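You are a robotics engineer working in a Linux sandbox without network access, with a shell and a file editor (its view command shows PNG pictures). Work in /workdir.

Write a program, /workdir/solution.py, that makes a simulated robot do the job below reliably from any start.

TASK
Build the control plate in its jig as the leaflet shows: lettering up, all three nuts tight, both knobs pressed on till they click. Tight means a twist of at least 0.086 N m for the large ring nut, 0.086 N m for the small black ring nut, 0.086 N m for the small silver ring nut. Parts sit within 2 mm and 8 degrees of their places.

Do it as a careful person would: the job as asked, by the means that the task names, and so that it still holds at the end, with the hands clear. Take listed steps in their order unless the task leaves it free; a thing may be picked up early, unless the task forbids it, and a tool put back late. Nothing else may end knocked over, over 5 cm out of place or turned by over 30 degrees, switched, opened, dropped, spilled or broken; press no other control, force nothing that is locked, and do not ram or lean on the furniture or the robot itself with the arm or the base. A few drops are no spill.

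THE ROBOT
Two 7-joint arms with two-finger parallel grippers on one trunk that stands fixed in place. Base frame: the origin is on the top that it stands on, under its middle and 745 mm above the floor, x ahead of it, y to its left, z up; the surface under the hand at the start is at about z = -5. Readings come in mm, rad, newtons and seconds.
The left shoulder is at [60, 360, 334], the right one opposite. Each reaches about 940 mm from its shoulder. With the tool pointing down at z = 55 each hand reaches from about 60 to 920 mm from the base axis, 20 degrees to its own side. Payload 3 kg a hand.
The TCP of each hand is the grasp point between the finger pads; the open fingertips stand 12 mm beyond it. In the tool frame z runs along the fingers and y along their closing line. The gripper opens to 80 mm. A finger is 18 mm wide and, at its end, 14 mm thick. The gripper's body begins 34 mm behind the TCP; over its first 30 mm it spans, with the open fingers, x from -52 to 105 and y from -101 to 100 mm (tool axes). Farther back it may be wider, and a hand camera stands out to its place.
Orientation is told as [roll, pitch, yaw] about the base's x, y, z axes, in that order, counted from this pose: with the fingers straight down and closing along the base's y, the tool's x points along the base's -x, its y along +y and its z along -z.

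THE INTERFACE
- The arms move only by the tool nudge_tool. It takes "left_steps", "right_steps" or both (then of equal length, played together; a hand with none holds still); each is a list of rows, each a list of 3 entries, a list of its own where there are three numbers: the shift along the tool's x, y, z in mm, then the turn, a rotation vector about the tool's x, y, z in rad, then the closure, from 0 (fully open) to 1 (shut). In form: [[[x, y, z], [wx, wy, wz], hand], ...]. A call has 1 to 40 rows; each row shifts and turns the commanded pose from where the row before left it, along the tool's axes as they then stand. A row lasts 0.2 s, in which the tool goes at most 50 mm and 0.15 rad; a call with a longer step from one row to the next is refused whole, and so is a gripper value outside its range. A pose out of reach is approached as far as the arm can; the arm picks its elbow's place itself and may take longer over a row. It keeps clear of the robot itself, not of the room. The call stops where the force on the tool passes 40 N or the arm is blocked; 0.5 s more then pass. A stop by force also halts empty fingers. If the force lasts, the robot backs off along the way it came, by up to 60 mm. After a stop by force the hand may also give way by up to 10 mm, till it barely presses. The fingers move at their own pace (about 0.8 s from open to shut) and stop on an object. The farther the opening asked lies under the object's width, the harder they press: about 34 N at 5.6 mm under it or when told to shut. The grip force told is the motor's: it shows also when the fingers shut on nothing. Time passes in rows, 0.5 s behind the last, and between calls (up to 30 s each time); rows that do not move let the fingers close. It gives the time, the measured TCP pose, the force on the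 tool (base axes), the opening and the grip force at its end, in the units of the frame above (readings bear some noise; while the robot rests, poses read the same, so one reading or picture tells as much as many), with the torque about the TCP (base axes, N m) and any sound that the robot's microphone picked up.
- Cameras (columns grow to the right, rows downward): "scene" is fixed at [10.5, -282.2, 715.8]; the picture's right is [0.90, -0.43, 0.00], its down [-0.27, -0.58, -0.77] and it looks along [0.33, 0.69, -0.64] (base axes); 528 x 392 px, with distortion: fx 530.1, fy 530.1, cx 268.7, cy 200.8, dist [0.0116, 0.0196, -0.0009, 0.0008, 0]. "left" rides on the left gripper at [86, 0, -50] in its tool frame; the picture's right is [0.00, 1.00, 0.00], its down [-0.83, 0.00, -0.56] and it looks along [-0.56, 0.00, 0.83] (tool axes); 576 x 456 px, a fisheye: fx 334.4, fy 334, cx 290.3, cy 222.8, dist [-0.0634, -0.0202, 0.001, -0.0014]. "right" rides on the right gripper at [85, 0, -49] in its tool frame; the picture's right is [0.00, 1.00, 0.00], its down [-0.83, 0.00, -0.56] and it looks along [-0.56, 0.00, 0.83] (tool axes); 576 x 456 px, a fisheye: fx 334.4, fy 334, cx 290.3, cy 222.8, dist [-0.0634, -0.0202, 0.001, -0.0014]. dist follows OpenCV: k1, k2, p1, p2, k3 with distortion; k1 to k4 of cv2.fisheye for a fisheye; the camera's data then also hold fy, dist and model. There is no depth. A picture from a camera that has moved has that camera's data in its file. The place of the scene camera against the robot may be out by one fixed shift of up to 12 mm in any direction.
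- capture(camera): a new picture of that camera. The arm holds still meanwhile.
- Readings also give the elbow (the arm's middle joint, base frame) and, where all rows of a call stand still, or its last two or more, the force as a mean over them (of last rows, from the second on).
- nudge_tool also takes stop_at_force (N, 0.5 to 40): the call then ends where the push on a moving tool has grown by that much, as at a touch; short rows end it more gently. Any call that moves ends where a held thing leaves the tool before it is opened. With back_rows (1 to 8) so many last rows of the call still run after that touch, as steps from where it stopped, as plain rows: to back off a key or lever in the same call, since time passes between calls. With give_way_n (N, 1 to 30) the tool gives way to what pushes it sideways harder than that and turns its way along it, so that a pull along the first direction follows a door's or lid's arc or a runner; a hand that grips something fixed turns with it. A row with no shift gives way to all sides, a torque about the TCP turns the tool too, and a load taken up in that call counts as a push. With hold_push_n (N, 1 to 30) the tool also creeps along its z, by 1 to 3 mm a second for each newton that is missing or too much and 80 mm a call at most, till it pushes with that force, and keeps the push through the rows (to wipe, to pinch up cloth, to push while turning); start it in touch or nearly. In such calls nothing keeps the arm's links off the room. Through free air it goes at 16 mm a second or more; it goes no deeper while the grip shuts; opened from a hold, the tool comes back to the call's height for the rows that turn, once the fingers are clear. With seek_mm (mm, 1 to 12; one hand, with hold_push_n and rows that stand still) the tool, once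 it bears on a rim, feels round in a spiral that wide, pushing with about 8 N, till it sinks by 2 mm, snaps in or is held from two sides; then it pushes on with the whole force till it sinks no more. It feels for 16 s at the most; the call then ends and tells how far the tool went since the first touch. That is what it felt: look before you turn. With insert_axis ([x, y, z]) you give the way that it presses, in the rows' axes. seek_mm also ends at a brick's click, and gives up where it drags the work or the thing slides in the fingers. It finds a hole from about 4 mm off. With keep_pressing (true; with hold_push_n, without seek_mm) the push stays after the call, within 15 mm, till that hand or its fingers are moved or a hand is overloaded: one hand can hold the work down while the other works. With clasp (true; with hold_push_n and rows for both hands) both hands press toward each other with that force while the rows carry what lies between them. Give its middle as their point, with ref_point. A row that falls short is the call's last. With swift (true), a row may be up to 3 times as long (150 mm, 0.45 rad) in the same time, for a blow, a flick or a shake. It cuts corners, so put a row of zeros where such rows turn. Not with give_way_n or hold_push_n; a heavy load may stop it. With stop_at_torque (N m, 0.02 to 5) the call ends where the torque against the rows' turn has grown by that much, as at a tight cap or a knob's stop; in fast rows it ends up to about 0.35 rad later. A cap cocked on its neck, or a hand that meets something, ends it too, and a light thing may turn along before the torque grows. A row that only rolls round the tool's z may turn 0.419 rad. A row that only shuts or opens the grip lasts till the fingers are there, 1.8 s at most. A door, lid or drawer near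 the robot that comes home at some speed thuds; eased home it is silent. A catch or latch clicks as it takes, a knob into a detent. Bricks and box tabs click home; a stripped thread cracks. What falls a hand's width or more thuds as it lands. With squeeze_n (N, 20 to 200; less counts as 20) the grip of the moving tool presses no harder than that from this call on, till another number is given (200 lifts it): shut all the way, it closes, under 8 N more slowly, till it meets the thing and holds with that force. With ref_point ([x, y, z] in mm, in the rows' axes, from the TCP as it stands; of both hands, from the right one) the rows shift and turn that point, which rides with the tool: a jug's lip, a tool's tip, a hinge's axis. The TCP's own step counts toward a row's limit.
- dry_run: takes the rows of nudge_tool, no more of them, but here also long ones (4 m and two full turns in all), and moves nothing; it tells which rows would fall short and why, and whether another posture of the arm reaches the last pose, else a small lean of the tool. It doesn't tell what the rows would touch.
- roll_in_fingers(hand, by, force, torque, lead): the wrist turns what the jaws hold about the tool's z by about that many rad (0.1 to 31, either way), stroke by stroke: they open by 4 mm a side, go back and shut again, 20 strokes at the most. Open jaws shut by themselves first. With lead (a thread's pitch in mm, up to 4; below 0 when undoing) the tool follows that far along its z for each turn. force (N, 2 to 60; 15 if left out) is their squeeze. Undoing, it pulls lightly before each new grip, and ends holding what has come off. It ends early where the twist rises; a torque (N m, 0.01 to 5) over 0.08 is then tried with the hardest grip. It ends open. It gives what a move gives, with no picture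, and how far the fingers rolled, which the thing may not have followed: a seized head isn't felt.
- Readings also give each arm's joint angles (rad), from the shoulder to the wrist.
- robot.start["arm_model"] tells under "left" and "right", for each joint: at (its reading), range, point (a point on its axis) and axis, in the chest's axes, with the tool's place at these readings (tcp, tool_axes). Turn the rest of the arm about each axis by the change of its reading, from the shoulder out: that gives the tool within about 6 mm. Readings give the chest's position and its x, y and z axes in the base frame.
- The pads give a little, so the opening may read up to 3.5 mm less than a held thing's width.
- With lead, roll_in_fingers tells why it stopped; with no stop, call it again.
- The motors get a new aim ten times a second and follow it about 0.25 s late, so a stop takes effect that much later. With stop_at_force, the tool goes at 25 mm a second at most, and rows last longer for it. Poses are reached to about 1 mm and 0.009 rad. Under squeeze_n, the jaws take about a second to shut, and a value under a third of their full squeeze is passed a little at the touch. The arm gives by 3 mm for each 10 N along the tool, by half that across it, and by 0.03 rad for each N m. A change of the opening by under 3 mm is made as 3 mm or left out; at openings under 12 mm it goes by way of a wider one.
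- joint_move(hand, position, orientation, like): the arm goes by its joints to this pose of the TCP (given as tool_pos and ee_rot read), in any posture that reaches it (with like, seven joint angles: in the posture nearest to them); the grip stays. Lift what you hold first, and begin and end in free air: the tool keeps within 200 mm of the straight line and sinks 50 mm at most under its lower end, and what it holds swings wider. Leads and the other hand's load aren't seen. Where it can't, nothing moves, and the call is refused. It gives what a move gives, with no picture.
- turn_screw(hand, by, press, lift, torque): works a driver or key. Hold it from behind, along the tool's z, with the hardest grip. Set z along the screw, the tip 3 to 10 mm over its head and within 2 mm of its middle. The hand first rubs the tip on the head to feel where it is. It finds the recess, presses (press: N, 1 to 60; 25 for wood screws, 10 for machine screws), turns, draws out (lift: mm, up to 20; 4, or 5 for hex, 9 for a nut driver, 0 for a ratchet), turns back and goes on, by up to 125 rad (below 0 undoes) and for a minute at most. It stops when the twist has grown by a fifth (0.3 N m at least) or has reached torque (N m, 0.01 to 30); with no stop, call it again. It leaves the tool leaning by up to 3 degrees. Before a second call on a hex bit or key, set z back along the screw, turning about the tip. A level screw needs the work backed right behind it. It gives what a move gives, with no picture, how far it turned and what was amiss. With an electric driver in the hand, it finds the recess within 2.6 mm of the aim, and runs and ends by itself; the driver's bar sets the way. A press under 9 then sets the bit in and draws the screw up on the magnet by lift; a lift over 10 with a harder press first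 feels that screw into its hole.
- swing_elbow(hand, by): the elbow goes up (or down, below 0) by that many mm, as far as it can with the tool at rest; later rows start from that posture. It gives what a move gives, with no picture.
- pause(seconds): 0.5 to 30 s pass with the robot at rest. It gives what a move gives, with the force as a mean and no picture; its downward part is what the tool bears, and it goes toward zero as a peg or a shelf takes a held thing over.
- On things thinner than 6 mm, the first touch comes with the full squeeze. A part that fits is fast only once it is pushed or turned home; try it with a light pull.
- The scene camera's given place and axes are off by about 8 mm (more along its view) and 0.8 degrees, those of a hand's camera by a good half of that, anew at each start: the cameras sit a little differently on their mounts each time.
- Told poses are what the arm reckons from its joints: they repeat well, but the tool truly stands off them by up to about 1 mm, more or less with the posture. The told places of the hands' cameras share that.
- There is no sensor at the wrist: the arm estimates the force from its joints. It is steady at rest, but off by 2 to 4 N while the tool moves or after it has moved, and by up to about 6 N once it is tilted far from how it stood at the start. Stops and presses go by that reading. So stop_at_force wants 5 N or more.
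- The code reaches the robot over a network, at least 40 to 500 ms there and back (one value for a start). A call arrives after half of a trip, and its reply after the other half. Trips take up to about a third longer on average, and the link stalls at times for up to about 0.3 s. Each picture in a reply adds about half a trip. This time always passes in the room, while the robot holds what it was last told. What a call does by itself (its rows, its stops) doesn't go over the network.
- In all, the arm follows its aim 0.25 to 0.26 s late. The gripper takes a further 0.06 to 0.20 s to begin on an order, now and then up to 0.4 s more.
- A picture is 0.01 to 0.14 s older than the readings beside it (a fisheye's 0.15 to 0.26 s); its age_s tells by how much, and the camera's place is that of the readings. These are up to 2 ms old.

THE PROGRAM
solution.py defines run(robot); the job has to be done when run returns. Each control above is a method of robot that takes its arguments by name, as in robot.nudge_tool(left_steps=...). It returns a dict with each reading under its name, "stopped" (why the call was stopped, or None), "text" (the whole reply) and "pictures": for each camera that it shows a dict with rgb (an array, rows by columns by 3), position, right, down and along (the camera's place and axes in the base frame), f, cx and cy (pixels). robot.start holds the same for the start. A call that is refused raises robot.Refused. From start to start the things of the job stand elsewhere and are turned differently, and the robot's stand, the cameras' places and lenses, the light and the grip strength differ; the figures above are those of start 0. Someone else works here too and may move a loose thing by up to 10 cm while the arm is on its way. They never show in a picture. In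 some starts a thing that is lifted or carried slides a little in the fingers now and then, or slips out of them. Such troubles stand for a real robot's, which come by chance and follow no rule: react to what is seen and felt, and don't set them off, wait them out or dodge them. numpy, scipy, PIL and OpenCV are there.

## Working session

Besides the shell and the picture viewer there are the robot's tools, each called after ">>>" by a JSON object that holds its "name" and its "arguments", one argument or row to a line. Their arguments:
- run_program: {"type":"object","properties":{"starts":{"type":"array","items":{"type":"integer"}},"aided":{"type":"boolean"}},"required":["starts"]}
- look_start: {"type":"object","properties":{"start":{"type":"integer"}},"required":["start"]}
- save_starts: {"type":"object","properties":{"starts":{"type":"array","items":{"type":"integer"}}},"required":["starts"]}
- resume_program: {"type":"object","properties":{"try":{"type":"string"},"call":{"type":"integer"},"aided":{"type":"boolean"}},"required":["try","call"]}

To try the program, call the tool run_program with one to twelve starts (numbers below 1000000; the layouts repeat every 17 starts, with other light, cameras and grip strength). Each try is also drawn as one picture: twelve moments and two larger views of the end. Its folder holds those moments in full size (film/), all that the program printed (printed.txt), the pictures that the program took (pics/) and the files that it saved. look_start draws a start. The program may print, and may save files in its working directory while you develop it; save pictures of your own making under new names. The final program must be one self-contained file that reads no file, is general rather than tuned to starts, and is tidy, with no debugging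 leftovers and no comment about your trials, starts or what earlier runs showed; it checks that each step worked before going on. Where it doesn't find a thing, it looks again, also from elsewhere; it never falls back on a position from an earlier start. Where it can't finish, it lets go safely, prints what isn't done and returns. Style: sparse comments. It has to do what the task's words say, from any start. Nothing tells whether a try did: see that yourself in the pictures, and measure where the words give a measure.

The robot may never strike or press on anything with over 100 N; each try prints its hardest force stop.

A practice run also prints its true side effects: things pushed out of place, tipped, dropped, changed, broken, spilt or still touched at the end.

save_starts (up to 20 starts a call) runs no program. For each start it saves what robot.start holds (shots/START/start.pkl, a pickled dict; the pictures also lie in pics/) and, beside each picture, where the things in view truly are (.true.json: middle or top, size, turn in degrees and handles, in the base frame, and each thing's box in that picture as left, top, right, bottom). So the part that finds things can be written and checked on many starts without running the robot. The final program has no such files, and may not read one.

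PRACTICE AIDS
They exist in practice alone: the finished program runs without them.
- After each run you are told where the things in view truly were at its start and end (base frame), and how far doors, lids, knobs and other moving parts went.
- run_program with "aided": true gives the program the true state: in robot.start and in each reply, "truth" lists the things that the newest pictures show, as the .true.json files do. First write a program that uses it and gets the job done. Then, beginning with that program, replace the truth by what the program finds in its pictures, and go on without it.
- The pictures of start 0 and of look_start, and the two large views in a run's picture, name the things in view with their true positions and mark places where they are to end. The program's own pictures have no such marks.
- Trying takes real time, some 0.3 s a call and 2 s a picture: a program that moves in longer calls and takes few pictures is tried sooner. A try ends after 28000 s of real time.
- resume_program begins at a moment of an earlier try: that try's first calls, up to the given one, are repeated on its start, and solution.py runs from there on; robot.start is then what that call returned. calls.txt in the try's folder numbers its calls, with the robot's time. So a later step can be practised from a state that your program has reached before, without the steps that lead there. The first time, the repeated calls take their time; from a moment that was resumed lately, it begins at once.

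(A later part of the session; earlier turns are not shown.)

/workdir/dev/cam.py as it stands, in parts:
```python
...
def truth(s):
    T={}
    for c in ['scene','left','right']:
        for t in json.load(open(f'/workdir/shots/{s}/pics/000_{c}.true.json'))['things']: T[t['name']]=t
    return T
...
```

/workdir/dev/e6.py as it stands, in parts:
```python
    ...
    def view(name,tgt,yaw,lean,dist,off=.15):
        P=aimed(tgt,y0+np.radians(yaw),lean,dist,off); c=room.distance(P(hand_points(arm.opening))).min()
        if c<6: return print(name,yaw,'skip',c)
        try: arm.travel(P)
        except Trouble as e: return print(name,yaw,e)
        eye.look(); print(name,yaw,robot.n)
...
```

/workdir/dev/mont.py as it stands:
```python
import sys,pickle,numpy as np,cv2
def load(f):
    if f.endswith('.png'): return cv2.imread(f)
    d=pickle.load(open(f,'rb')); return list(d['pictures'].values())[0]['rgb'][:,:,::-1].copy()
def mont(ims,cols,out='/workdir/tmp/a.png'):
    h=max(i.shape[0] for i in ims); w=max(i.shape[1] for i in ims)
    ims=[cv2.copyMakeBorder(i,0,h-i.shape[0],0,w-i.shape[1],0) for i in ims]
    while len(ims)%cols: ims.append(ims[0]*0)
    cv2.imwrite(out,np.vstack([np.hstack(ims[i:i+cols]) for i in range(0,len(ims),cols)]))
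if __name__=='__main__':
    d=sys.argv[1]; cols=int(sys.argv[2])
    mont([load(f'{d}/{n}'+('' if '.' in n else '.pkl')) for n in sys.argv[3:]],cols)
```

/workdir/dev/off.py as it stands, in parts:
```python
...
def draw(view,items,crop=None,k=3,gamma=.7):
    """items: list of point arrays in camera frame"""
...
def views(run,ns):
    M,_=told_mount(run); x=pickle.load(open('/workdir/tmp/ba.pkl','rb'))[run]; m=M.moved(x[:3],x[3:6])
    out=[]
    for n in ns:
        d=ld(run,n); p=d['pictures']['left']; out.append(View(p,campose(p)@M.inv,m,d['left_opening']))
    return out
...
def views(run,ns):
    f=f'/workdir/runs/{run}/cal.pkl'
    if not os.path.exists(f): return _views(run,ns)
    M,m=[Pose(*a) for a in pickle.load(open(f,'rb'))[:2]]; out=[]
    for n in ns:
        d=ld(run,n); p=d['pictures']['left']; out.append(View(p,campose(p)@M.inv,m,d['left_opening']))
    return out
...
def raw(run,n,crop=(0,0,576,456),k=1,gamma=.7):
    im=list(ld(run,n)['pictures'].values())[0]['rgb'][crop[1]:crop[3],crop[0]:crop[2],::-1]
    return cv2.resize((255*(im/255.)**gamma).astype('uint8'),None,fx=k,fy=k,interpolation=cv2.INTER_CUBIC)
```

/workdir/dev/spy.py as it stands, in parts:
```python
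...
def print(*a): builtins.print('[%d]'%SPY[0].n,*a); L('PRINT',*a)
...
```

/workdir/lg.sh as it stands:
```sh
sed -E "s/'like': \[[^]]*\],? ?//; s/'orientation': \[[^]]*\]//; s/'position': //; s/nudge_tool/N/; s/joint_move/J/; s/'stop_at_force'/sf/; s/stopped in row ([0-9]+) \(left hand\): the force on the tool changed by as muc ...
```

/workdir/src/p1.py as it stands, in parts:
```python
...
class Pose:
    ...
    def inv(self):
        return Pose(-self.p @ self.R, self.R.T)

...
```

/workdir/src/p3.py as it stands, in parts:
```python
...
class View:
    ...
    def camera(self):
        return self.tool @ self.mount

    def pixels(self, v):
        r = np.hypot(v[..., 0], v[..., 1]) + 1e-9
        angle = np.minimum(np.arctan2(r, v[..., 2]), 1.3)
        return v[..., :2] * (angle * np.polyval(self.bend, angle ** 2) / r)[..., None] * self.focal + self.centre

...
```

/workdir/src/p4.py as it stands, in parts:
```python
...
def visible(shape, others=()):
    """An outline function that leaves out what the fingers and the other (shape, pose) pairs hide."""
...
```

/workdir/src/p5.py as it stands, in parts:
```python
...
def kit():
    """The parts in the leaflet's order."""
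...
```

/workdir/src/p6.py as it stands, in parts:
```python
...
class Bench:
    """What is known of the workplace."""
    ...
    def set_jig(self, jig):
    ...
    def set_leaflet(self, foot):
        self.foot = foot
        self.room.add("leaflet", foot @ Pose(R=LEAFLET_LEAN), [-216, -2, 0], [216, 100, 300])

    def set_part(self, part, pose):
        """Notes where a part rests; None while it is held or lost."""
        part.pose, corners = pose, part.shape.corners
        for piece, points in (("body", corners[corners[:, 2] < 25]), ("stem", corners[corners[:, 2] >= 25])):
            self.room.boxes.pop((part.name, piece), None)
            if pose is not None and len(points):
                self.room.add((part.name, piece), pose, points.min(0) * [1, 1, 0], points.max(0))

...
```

```bash
cd /workdir && sh lg.sh 023_start5 | cut -c1-300 | tail -62 | grep -v "^[0-9]* N {sf: 15"; cat > tmp/x.py <<'E'
exec(open('/workdir/dev/off.py').read())
ims=[raw('023_start12',202),raw('023_start12',213),raw('023_start5',115),raw('023_start5',125),raw('023_start5',176),raw('023_start5',184)]
mont(ims,3)
E
python3 tmp/x.py
```

```text
312 N {sf: 7,'l': (20,[-0.5,0.4,23.9],[-0.0,0.002,0.003],0.39)} ->t 565.6 p [275.3,524.9,23.6] [-0.002,-0.346,1.696] F [0.5,-0.3,0.3] T -0.08 w 49.1 0.0 q [0.57,0.58,-0.64,2.69,2.46,-0.02,-0.75] stops so far: 1 TOUCH 20
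313 N {'l': (1,[-0.1,-0.0,-0.3],[0.0,0.0,0.0],0.39)} ->t 566.5 p [275.2,525.0,23.6] [-0.002,-0.346,1.696] F [0.2,-0.2,0.2] T -0.08 w 49.1 0.2 q [0.57,0.58,-0.64,2.69,2.46,-0.02,-0.75] stops so far: 1
314 N {'squeeze_n': 25,'l': (2,[0,0,0],[0,0,0],1.0)} ->t 568.2 p [275.3,525.0,23.6] [-0.002,-0.346,1.696] F [0.3,0.0,0.4] T -0.06 w 35.5 23.0 q [0.57,0.58,-0.64,2.69,2.46,-0.02,-0.75] stops so far: 1
329 dry {'l': (1,[6.6,3.1,5.2],[0.001,0.003,-0.002],1.0)} left hand would fall short: row 1 (row 1: the arm would meet the robot's body; short by 9.0 mm and 0.0 rad; another posture of the arm reaches the last pose)
330 J {[249.727,320.916,103.205],} ->t 590.9 p [249.6,321.5,103.0] [0.002,-0.349,1.695] F [0.6,-0.2,-2.2] T -0.19 w 35.5 23.5 q [0.52,0.19,0.16,2.76,2.58,-0.52,-0.23] stops so far: 1
   ## in hand plate [0.6,-0.1,-0.1,0.0,-0.2,-0.0] [0.67,0.17,0.67,0.68] TRUE [242.0,381.0,80.0] y-83.0 t0 [78.0,81.0]
   ## jig [1.0,-0.4,0.5,0.0,-0.0,-0.1] 0.81
337 N {sf: 6,'l': (31,[12.6,0.0,34.0],[-0.002,-0.001,0.0],1.0)} ->t 600.4 p [249.2,319.1,60.5] [-0.005,-0.351,1.698] F [1.7,-0.2,1.0] T -0.18 w 35.5 23.2 q [0.64,0.34,0.1,2.75,2.43,-0.41,0.0] stops so far: 1 TOUCH 24
   ## in hand plate [0.2,0.0,-0.1,0.0,-0.1,0.0] [0.68,0.61,0.69,0.3] TRUE [242.0,380.0,79.0] y-83.0 t0 [78.0,81.0]
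   ## jig [0.9,-0.3,0.5,0.0,-0.0,-0.1] 0.81
344 N {sf: 6,'l': (31,[12.5,0.1,34.0],[0.002,-0.0,-0.001],1.0)} ->t 610.2 p [249.9,319.5,60.4] [0.002,-0.353,1.697] F [0.6,-0.8,0.4] T -0.01 w 35.5 22.9 q [0.62,0.35,0.12,2.75,2.43,-0.42,-0.01] stops so far: 1 TOUCH 24
345 N {'hold_push_n': 8,'seek_mm': 2,'insert_axis': [0.346,-0.002,0.938],'l': (3,[0,0,0],[0,0,0],1.0)} ->t 616.4 p [250.9,320.3,51.2] [0.004,-0.379,1.707] F [1.2,-0.4,-0.4] T -0.11 w 35.5 22.9 q [0.64,0.4,0.1,2.73,2.4,-0.42,0.04] left hand out of reach,approached as far as the arm can: row 3 (row 3:
   ## put plate [-1.1,0.6,1.1,-0.4,1.5,0.7]
346 N {'squeeze_n': 200,'l': (2,[0,0,0],[0,0,0],0.39)} ->t 617.7 p [250.9,320.3,51.1] [0.004,-0.379,1.707] F [1.0,-0.8,-1.6] T -0.13 w 48.6 0.1 q [0.64,0.4,0.1,2.73,2.4,-0.42,0.04] stops so far: 1
   ## seen plate c349 0.85 [242.5 382.6  43.8] yaw -83.0 tilt 0.1 TRUE [243.0,382.0,45.0] y-83.0 t0 [44.0,46.0]
   ## BUILT plate TRUE [243.0,382.0,45.0] y-83.0 t0 [44.0,46.0]
   ## PLAN large nut cost 24.2 w 18.3 [ 0.  0. 13.] (215 237 29 y172 l0) (236 433 58 y-98 l-0) True [-52.   0.  37.]
352 N {'squeeze_n': 200,'l': (2,[0,0,0],[0,0,0],0.61)} ->t 626.7 p [252.0,313.8,103.1] [0.004,-0.379,1.707] F [0.5,-1.6,-2.5] T 0.02 w 31.7 0.1 q [0.49,0.22,0.21,2.73,2.57,-0.56,-0.18] stops so far: 1
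353 J {[254.586,292.822,106.934],} ->t 628.5 p [254.8,292.7,106.7] [-0.132,-0.251,2.178] F [0.7,0.0,-1.6] T -0.15 w 31.7 0.1 q [0.09,0.2,0.64,2.74,2.53,-0.55,0.32] stops so far: 1
354 J {[226.593,227.324,100.786],} ->t 630.8 p [226.4,227.4,100.8] [0.002,0.0,3.005] F [1.6,-1.1,0.3] T -0.11 w 31.7 0.1 q [-0.6,0.2,1.47,2.81,2.56,-0.36,1.28] stops so far: 1
   ## seen large nut c359 0.81 [213.9 237.   15.5] yaw -82.9 tilt 0.0 TRUE [214.0,237.0,19.0] y-83.0 t0 [16.0,22.0]
361 N {sf: 7,'l': (17,[-1.1,-0.2,20.2],[0.001,0.0,0.0],0.61)} ->t 640.7 p [213.4,237.2,28.3] [0.002,0.0,3.004] F [0.4,0.8,1.3] T 0.07 w 31.7 0.1 q [0.89,0.26,0.08,2.85,2.41,-0.03,1.56] stops so far: 1
362 N {'squeeze_n': 25,'l': (2,[0,0,0],[0,0,0],1.0)} ->t 642.7 p [213.4,237.1,28.3] [0.002,0.0,3.004] F [0.6,1.0,1.2] T 0.08 w 17.4 21.9 q [0.89,0.26,0.08,2.85,2.41,-0.03,1.56] stops so far: 1
369 J {[249.61,437.913,101.805],} ->t 654.3 p [249.6,437.8,101.6] [0.0,0.0,-1.709] F [1.7,0.4,-1.4] T 0.03 w 17.4 21.6 q [-1.67,0.13,1.42,2.81,2.75,-0.34,1.56] stops so far: 1
   ## in hand large nut [0.2,0.0,-0.1,0.0,-0.0,0.0] [0.83,0.82,0.85,0.85] TRUE [236.0,433.0,82.0] y8.0 t0 [79.0,85.0]
   ## jig [-0.9,0.3,-0.2,-0.0,0.0,0.1] 0.94
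378 N {sf: 6,'l': (29,[0.1,-0.0,34.4],[-0.001,-0.001,-0.001],1.0)} ->t 665.0 p [235.8,432.8,62.7] [0.007,-0.002,-1.704] F [1.2,-0.2,2.0] T -0.14 w 17.4 22.2 q [-0.87,0.16,0.71,2.88,2.52,-0.17,1.89] stops so far: 1 TOUCH 24
   ## put large nut [-0.1,-0.5,4.5,-0.2,-0.3,0.2]
379 N {'hold_push_n': 4,'ref_point': [0.404,-0.043,0.0],'l': (10,[0,0,0],[0.0,0.0,2.0],1.0)} ->t 667.7 p [235.8,433.6,62.4] [-0.004,0.0,2.574] F [-0.7,0.4,4.4] T -0.14 w 17.4 22.0 q [-1.27,0.18,1.26,3.01,1.96,-0.19,0.59] stops so far: 1
380 roll_in_fingers {'by': 14,'force': 15,'torque': 0.12,'lead': 0.75} ->t 733.7 p [235.8,433.6,65.9] [0.0,0.005,2.92] F [0.8,-0.3,0.2] T -0.14 w 27.8 0.0 q [-1.16,0.17,1.07,2.93,2.3,-0.19,0.52] stops so far: 1 fingers rolled: 8.029 strokes: 8
381 roll_in_fingers {'by': 14,'force': 15,'torque': 0.12,'lead': 0.75} ->t 793.2 p [236.2,433.8,65.5] [0.011,0.003,2.908] F [2.0,-0.2,-0.6] T -0.13 w 28.5 0.1 q [-1.13,0.18,1.0,2.9,2.37,-0.2,0.39] stops so far: 1 fingers rolled: 7.33 strokes: 7
382 roll_in_fingers {'by': 14,'force': 15,'torque': 0.12,'lead': 0.75} ->t 859.8 p [236.8,433.8,64.2] [0.023,0.005,2.89] F [1.3,0.8,1.1] T 0.01 w 27.8 0.1 q [-1.13,0.19,0.97,2.89,2.4,-0.2,0.31] stops so far: 1 fingers rolled: 8.378 strokes: 8
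383 roll_in_fingers {'by': 1.5,'force': 15,'torque': 0.12,'lead': 0.75} ->t 878.6 p [236.6,433.6,63.9] [0.026,-0.007,-2.799] F [1.3,1.8,-1.1] T -0.04 w 28.5 0.1 q [-1.01,0.18,0.79,2.85,2.59,-0.19,0.66] stops so far: 1 fingers rolled: 1.501 strokes: 2
384 roll_in_fingers {'by': 1.5,'force': 15,'torque': 0.105,'lead': 0.75} ->t 891.7 p [236.2,433.7,63.8] [0.026,0.002,3.033] F [-0.1,0.4,0.2] T -0.08 w 27.8 0.1 q [-1.11,0.19,0.93,2.88,2.45,-0.2,0.39] stops so far: 1 fingers rolled: 1.501 strokes: 2
385 roll_in_fingers {'by': 1.5,'force': 15,'torque': 0.095,'lead': 0.75} ->t 911.3 p [237.0,433.8,63.4] [0.024,-0.018,-2.653] F [0.0,-0.7,-1.8] T -0.15 w 28.5 0.1 q [-0.98,0.19,0.74,2.84,2.63,-0.2,0.74] stops so far: 1 fingers rolled: 1.501 strokes: 2
   ## PRINT Trying again: the large nut does not get tight.
386 N {'squeeze_n': 25,'l': (2,[0,0,0],[0,0,0],1.0)} ->t 913.0 p [236.9,433.9,63.4] [0.024,-0.018,-2.653] F [0.3,-0.5,-1.9] T -0.16 w 17.3 21.7 q [-0.98,0.19,0.74,2.84,2.63,-0.2,0.74] stops so far: 1
   ## PRINT Stopped: a straight move was stopped. Not fitted: large nut,black nut,silver nut,black knob,cream knob.
   ## PRINT real 962 s
```

View /workdir/tmp/a.png

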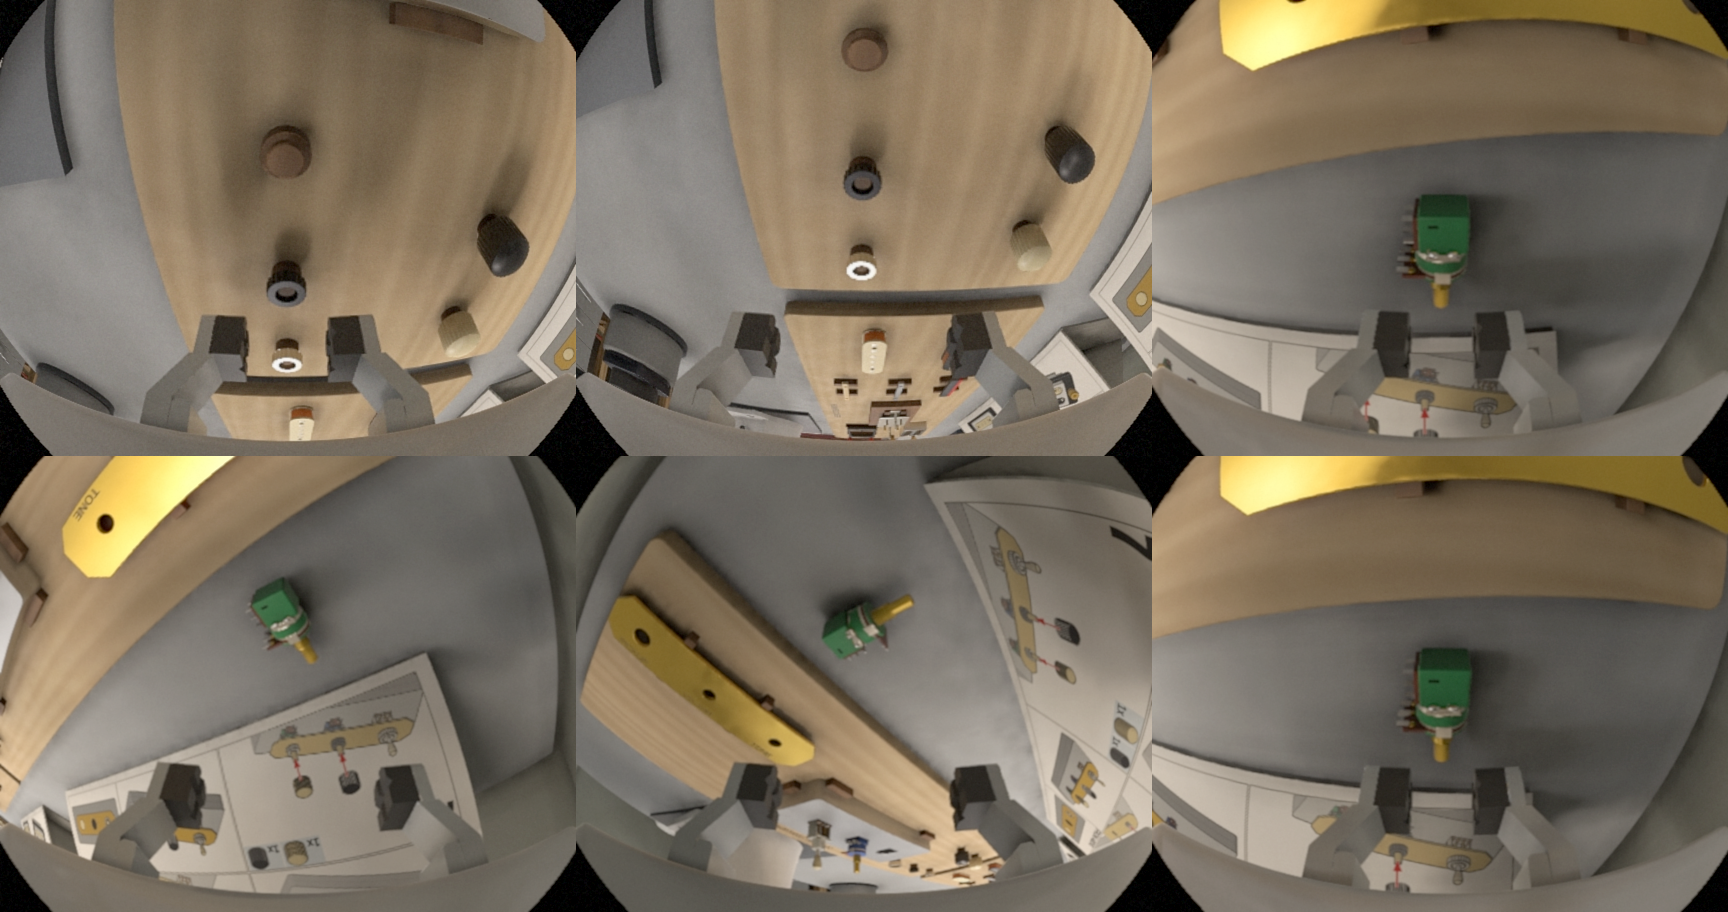

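```bash
cd /workdir && cat >> dev/off.py <<'E'
def events(run): return pickle.load(open(f'/workdir/runs/{run}/ev.pkl','rb'))
PARTS={p.name:p for p in kit()}
def overlay(view,shape,pose,k=450,pad=15):
    seen=view.camera.inv@pose; pts=seen(visible(shape)(view,seen)[0])
    a=view.pixels(pts); lo=np.maximum(a.min(0)-pad,0).astype(int); hi=np.minimum(a.max(0)+pad,[576,456]).astype(int)
    return draw(view,[pts],crop=[*lo,*hi],k=k)
def bench(run,n):
    fs=sorted(glob.glob(f'/workdir/runs/{run}/s???.pkl')); f=[x for x in fs if int(x[-7:-4])<=n] or fs[:1]
    s=pickle.load(open(f[-1],'rb')); b=Bench(); b.set_jig(Pose(*s['cal'][2])); b.set_leaflet(Pose(*s['cal'][3]))
    for p,q in zip(b.parts,s['parts']): b.set_part(p,q and Pose(*q))
    return b
E
cat > tmp/x.py <<'E'
exec(open('/workdir/dev/off.py').read())
ims=[]
for run,ns in (('023_start12',(164,202,213,194)),('023_start5',(115,125,132,176,184,222,229))):
  for e in events(run):
    if e[0]=='seen' and e[1] in ns:
        v=views(run,[e[1]])[0]; im=overlay(v,PARTS[e[2]].shape,Pose(*e[3]),400); cv2.putText(im,'%d %.2f'%(e[1],e[4]),(5,15),0,.5,(255,255,255)); ims.append(im)
mont(ims,4)
E
python3 tmp/x.py
```

```text
(no output)
```

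View /workdir/tmp/a.png

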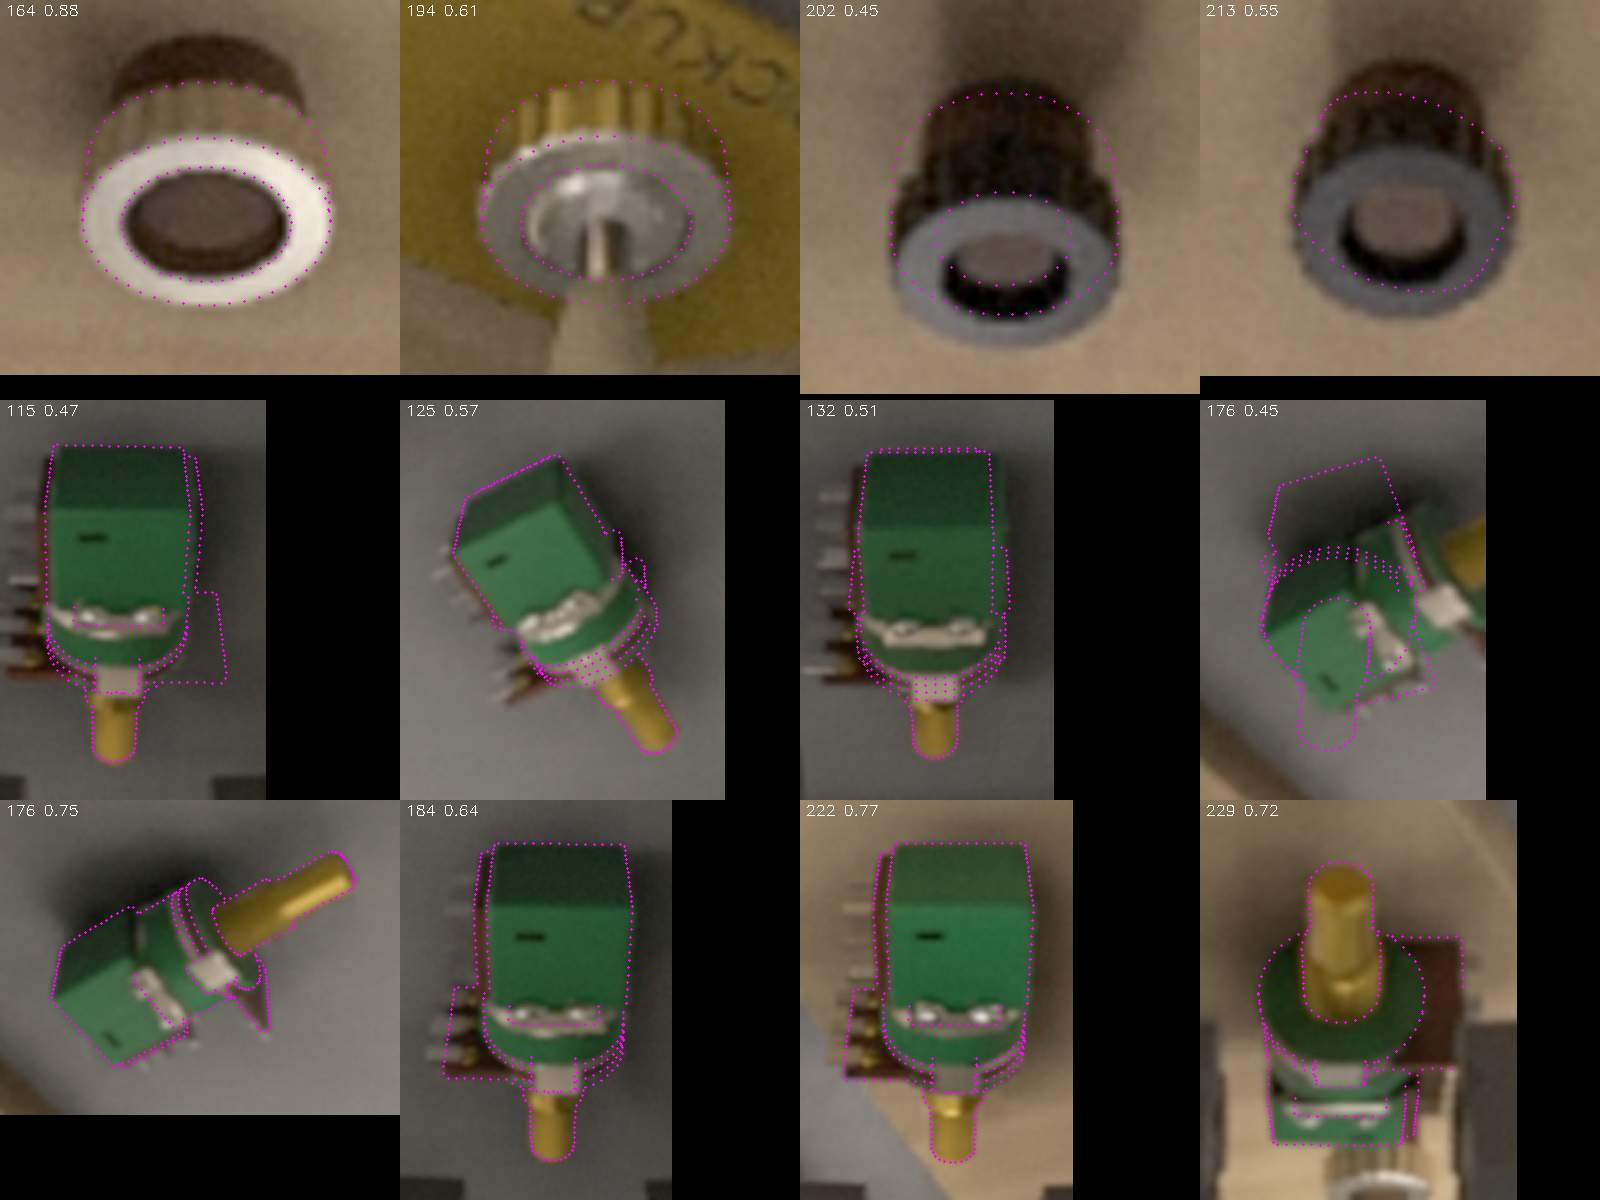

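```bash
cd /workdir && sed -n '185,200p' runs/023_start12/calls.txt | cut -c1-200; ls runs/023_start12 | grep -v "^c[0-9]"; cat dev/e9.py dev/e10.py; ls runs
```

```text
185 323.5 s dry_run
186 329.3 s nudge_tool
187 332.3 s nudge_tool
188 382.3 s roll_in_fingers
189 440.8 s roll_in_fingers
190 476.9 s roll_in_fingers
191 478.0 s nudge_tool
192 478.2 s dry_run
193 480.1 s nudge_tool
194 480.4 s capture
195 482.3 s dry_run
196 484.2 s nudge_tool
197 485.4 s nudge_tool
198 489.4 s joint_move
199 494.7 s joint_move
200 494.9 s dry_run
cal.pkl
calls.txt
ev.pkl
film
film.png
log.txt
pics
printed.txt
s020.pkl
s049.pkl
s087.pkl
s119.pkl
s157.pkl
s194.pkl
s213.pkl
solution.py
def run(robot):
    x=X(*setup(robot))
    x.pick('toggle switch',Pose([0,0,28],downward(PI)),34,44); x.over(-52,19,10); x.to(6,stop_at_force=8); x.drop(30,42,10)
    x.pick('blue volume pot',Pose([0,0,28],downward(PI/2)),34,36); x.over(0,19,10); x.to(6,stop_at_force=8); x.drop(30,34,10)
    x.pick('green tone pot',Pose([0,0,28],downward(-PI/2)),34,36); x.over(52,19,10); x.to(6,stop_at_force=8); x.drop(30,34,10)
    x.pick('brass control plate',Pose([0,0,7],downward(PI)),50,30); x.over(0,63,34); x.to(46,3,stop_at_force=8); x.eye.look(); x.to(31,stop_at_force=8); x.drop(50,36,34.6)
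    x.pick('large ring nut',Pose([0,0,13],downward(-PI/2)),34,20); x.over(-52,63,38); x.to(46,3,stop_at_force=8); x.eye.look(); x.to(35,1,stop_at_force=6); x.eye.look()
def run(robot):
    x=X(*setup(robot)); robot,arm=x.robot,x.arm; B=x.B
    def look_at(n):
        t=robot.T[n]; best=[]
        for yaw in np.arange(12)*PI/6:
            for lean in (-.15,.1,.5,1.0):
                P=aimed(t['centre'],yaw,lean,140); c=arm.ranked([P])[1][0]+4*abs(lean+.1)+100*(x.room.distance(P(hand_points(60))).min()<20)
                best.append((c,yaw,lean,P))
        best.sort(key=lambda a:a[0]); arm.travel(best[0][3]); x.eye.look(); print(n,robot.n,np.round(best[0][:3],2),t)
    arm.jaws(60)
    for n in ('blue volume pot','green tone pot'): look_at(n)
    if B.p[0]<250:
        arm.jaws(30); G=B@Pose([0,0,52],downward(-PI/2)); arm.travel(G)
        try:
            r=arm.note(robot.roll_in_fingers(hand='left',by=12,force=15,torque=0.12,lead=0.75)); print(r['text'])
        except robot.Refused as e: print(e)
002_start0
003_start0
004_start0
005_start0
006_start0
007_start1
007_start14
007_start4
008_start10
008_start11
008_start4
009_start11
010_start11
011_start11
012_start10
012_start11
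013_start10
014_start11
015_start11
016_start11
017_start11
018_start11
019_start11
020_start5
020_start6
020_start8
021_start12
021_start5
022_start12
023_start12
023_start5
```

```bash
cd /workdir && ls shots; cat dev/cam.py | head -40; python3 - <<'E'
import sys; sys.path.insert(0,'dev')
from cam import *
for s in range(17):
    T=truth(s); T={t['name']:t for t in T} if isinstance(T,list) else T
    j=T['alloy jig']
    print(s,j['centre'],j['yaw'],[(n.split()[0],T[n]['yaw']-j['yaw'],T[n]['tilt']) for n in ('brass control plate','toggle switch') if n in T],[(T[n]['centre'],T[n]['tilt']) for n in ('blue volume pot','green tone pot') if n in T])
E
```

```text
0
1
10
11
12
13
14
15
16
2
3
4
5
6
7
8
9
import numpy as np,cv2,json,pickle
class Cam:
    def __init__(s,pic):
        s.rgb=pic.get('rgb'); s.p=np.array(pic['position'],float); s.R=np.array([pic['right'],pic['down'],pic['along']],float).T
        s.f=np.array([pic['f'],pic.get('fy',pic['f'])]); s.c=np.array([pic['cx'],pic['cy']]); s.k=np.array(pic['dist']); s.fish=pic['model']=='fisheye'
    def proj(s,X):
        v=(np.asarray(X,float)-s.p)@s.R; k=s.k
        if s.fish:
            r=np.hypot(v[...,0],v[...,1])+1e-9; t=np.arctan2(r,v[...,2]); t2=t*t
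            return v[...,:2]*(t*(1+t2*(k[0]+t2*(k[1]+t2*(k[2]+t2*k[3]))))/r)[...,None]*s.f+s.c
        x=v[...,:2]/v[...,2:]; r2=(x**2).sum(-1,keepdims=True)
        return x*(1+k[0]*r2+k[1]*r2*r2)*s.f+s.c
    def ray(s,uv):
        x=(np.asarray(uv,float)-s.c)/s.f; d=np.linalg.norm(x,axis=-1,keepdims=True)+1e-9; k=s.k; t=d.copy()
        if s.fish:
            for i in range(20): t2=t*t; t=d/(1+t2*(k[0]+t2*(k[1]+t2*(k[2]+t2*k[3]))))
            v=np.concatenate([x/d*np.sin(t),np.cos(t)],-1)
        else:
            for i in range(20): t=d/(1+k[0]*t*t+k[1]*t**4)
            v=np.concatenate([x/d*t,np.ones_like(t)],-1); v/=np.linalg.norm(v,axis=-1,keepdims=True)
        return v@s.R.T
    def hit(s,uv,z):
        r=s.ray(uv); return s.p+r*((z-s.p[2])/r[...,2:])
def truth(s):
    T={}
    for c in ['scene','left','right']:
        for t in json.load(open(f'/workdir/shots/{s}/pics/000_{c}.true.json'))['things']: T[t['name']]=t
    return T
def start(s): return pickle.load(open(f'/workdir/shots/{s}/start.pkl','rb'))
def pic(f,cam=None):
    d=pickle.load(open(f,'rb'))['pictures']; return d[cam] if cam else list(d.values())[0]
def rect(c,o,A,xr,yr,k=8,grid=10,gamma=0.7):
    gx,gy=np.meshgrid(np.arange(xr[0],xr[1],1/k),np.arange(yr[1],yr[0],-1/k))
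    uv=c.proj(np.stack([gx,gy,gx*0],-1)@A.T+o).astype(np.float32)
    im=cv2.remap(np.ascontiguousarray(c.rgb[:,:,::-1]),uv[...,0],uv[...,1],cv2.INTER_CUBIC)
    im=(255*(im/255.)**gamma).astype('uint8')
    for x in range(-300,300,grid):
        for y in range(-300,300,grid):
            cv2.circle(im,(int(round((x-xr[0])*k)),int(round((yr[1]-y)*k))),3 if x==0 and y==0 else 1,(0,255,255) if x%50 and y%50 else (0,0,255),-1)
    return im
0 [308.0, 375.0, 19.0] -94.0 [('brass', 0.0, 0), ('toggle', 0.0, 0)] [([218.0, 367.0, 31.0], 0), ([311.0, 605.0, 31.0], 0)]
1 [270.0, 341.0, 20.0] -87.0 [('brass', 0.0, 0), ('toggle', 0.0, 0)] [([136.0, 514.0, 19.0], 0), ([352.0, 293.0, 33.0], 0)]
2 [294.0, 208.0, 24.0] -91.0 [('brass', 0.0, 0), ('toggle', 0.0, 0)] [([363.0, 247.0, 36.0], 0), ([412.0, 309.0, 22.0], 0)]
3 [297.0, 281.0, 14.0] -93.0 [('brass', 0.0, 0), ('toggle', 0.0, 0)] [([414.0, 345.0, 13.0], 0), ([209.0, 301.0, 27.0], 0)]
4 [296.0, 434.0, 20.0] -91.0 [('brass', 0.0, 0), ('toggle', 0.0, 0)] [([169.0, 679.0, 18.0], 0), ([151.0, 629.0, 18.0], 0)]
5 [242.0, 381.0, 18.0] -83.0 [('brass', 0.0, 0), ('toggle', 0.0, 0)] [([324.0, 271.0, 31.0], 0), ([364.0, 561.0, 3.0], 90)]
6 [302.0, 449.0, 15.0] -88.0 [('brass', 0.0, 0), ('toggle', 0.0, 0)] [([453.0, 450.0, 1.0], 90), ([419.0, 697.0, 14.0], 0)]
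7 [254.0, 387.0, 21.0] -87.0 [('brass', 0.0, 0), ('toggle', 0.0, 0)] [([125.0, 508.0, 20.0], 0), ([143.0, 238.0, 20.0], 0)]
8 [273.0, 365.0, 17.0] -87.0 [('brass', 0.0, 0), ('toggle', 0.0, 0)] [([131.0, 446.0, 16.0], 0), ([344.0, 382.0, 30.0], 0)]
9 [290.0, 265.0, 20.0] -91.0 [('brass', 0.0, 0), ('toggle', 0.0, 0)] [([195.0, 398.0, 32.0], 0), ([373.0, 146.0, 32.0], 0)]
10 [308.0, 232.0, 18.0] -90.0 [('brass', 0.0, 0), ('toggle', 0.0, 0)] [([210.0, 232.0, 30.0], 0), ([304.0, 397.0, 30.0], 0)]
11 [298.0, 416.0, 14.0] -91.0 [('brass', 0.0, 0), ('toggle', 0.0, 0)] [([395.0, 478.0, 27.0], 0), ([418.0, 611.0, 13.0], 0)]
12 [299.0, 408.0, 17.0] -91.0 [('brass', 0.0, 0), ('toggle', 0.0, 0)] [([397.0, 338.0, 29.0], 0), ([307.0, 287.0, 29.0], 0)]
13 [304.0, 260.0, 23.0] -87.0 [('brass', 0.0, 0), ('toggle', 0.0, 0)] [([246.0, 207.0, 36.0], 0), ([171.0, 280.0, 22.0], 0)]
14 [271.0, 308.0, 20.0] -90.0 [('brass', 0.0, 0), ('toggle', 0.0, 0)] [([402.0, 499.0, 19.0], 0), ([364.0, 145.0, 33.0], 0)]
15 [265.0, 371.0, 23.0] -90.0 [('brass', 0.0, 0), ('toggle', 0.0, 0)] [([195.0, 415.0, 36.0], 0), ([398.0, 427.0, 22.0], 0)]
16 [336.0, 207.0, 16.0] -96.0 [('brass', 0.0, 0), ('toggle', 0.0, 0)] [([275.0, 339.0, 29.0], 0), ([197.0, 288.0, 15.0], 0)]
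```

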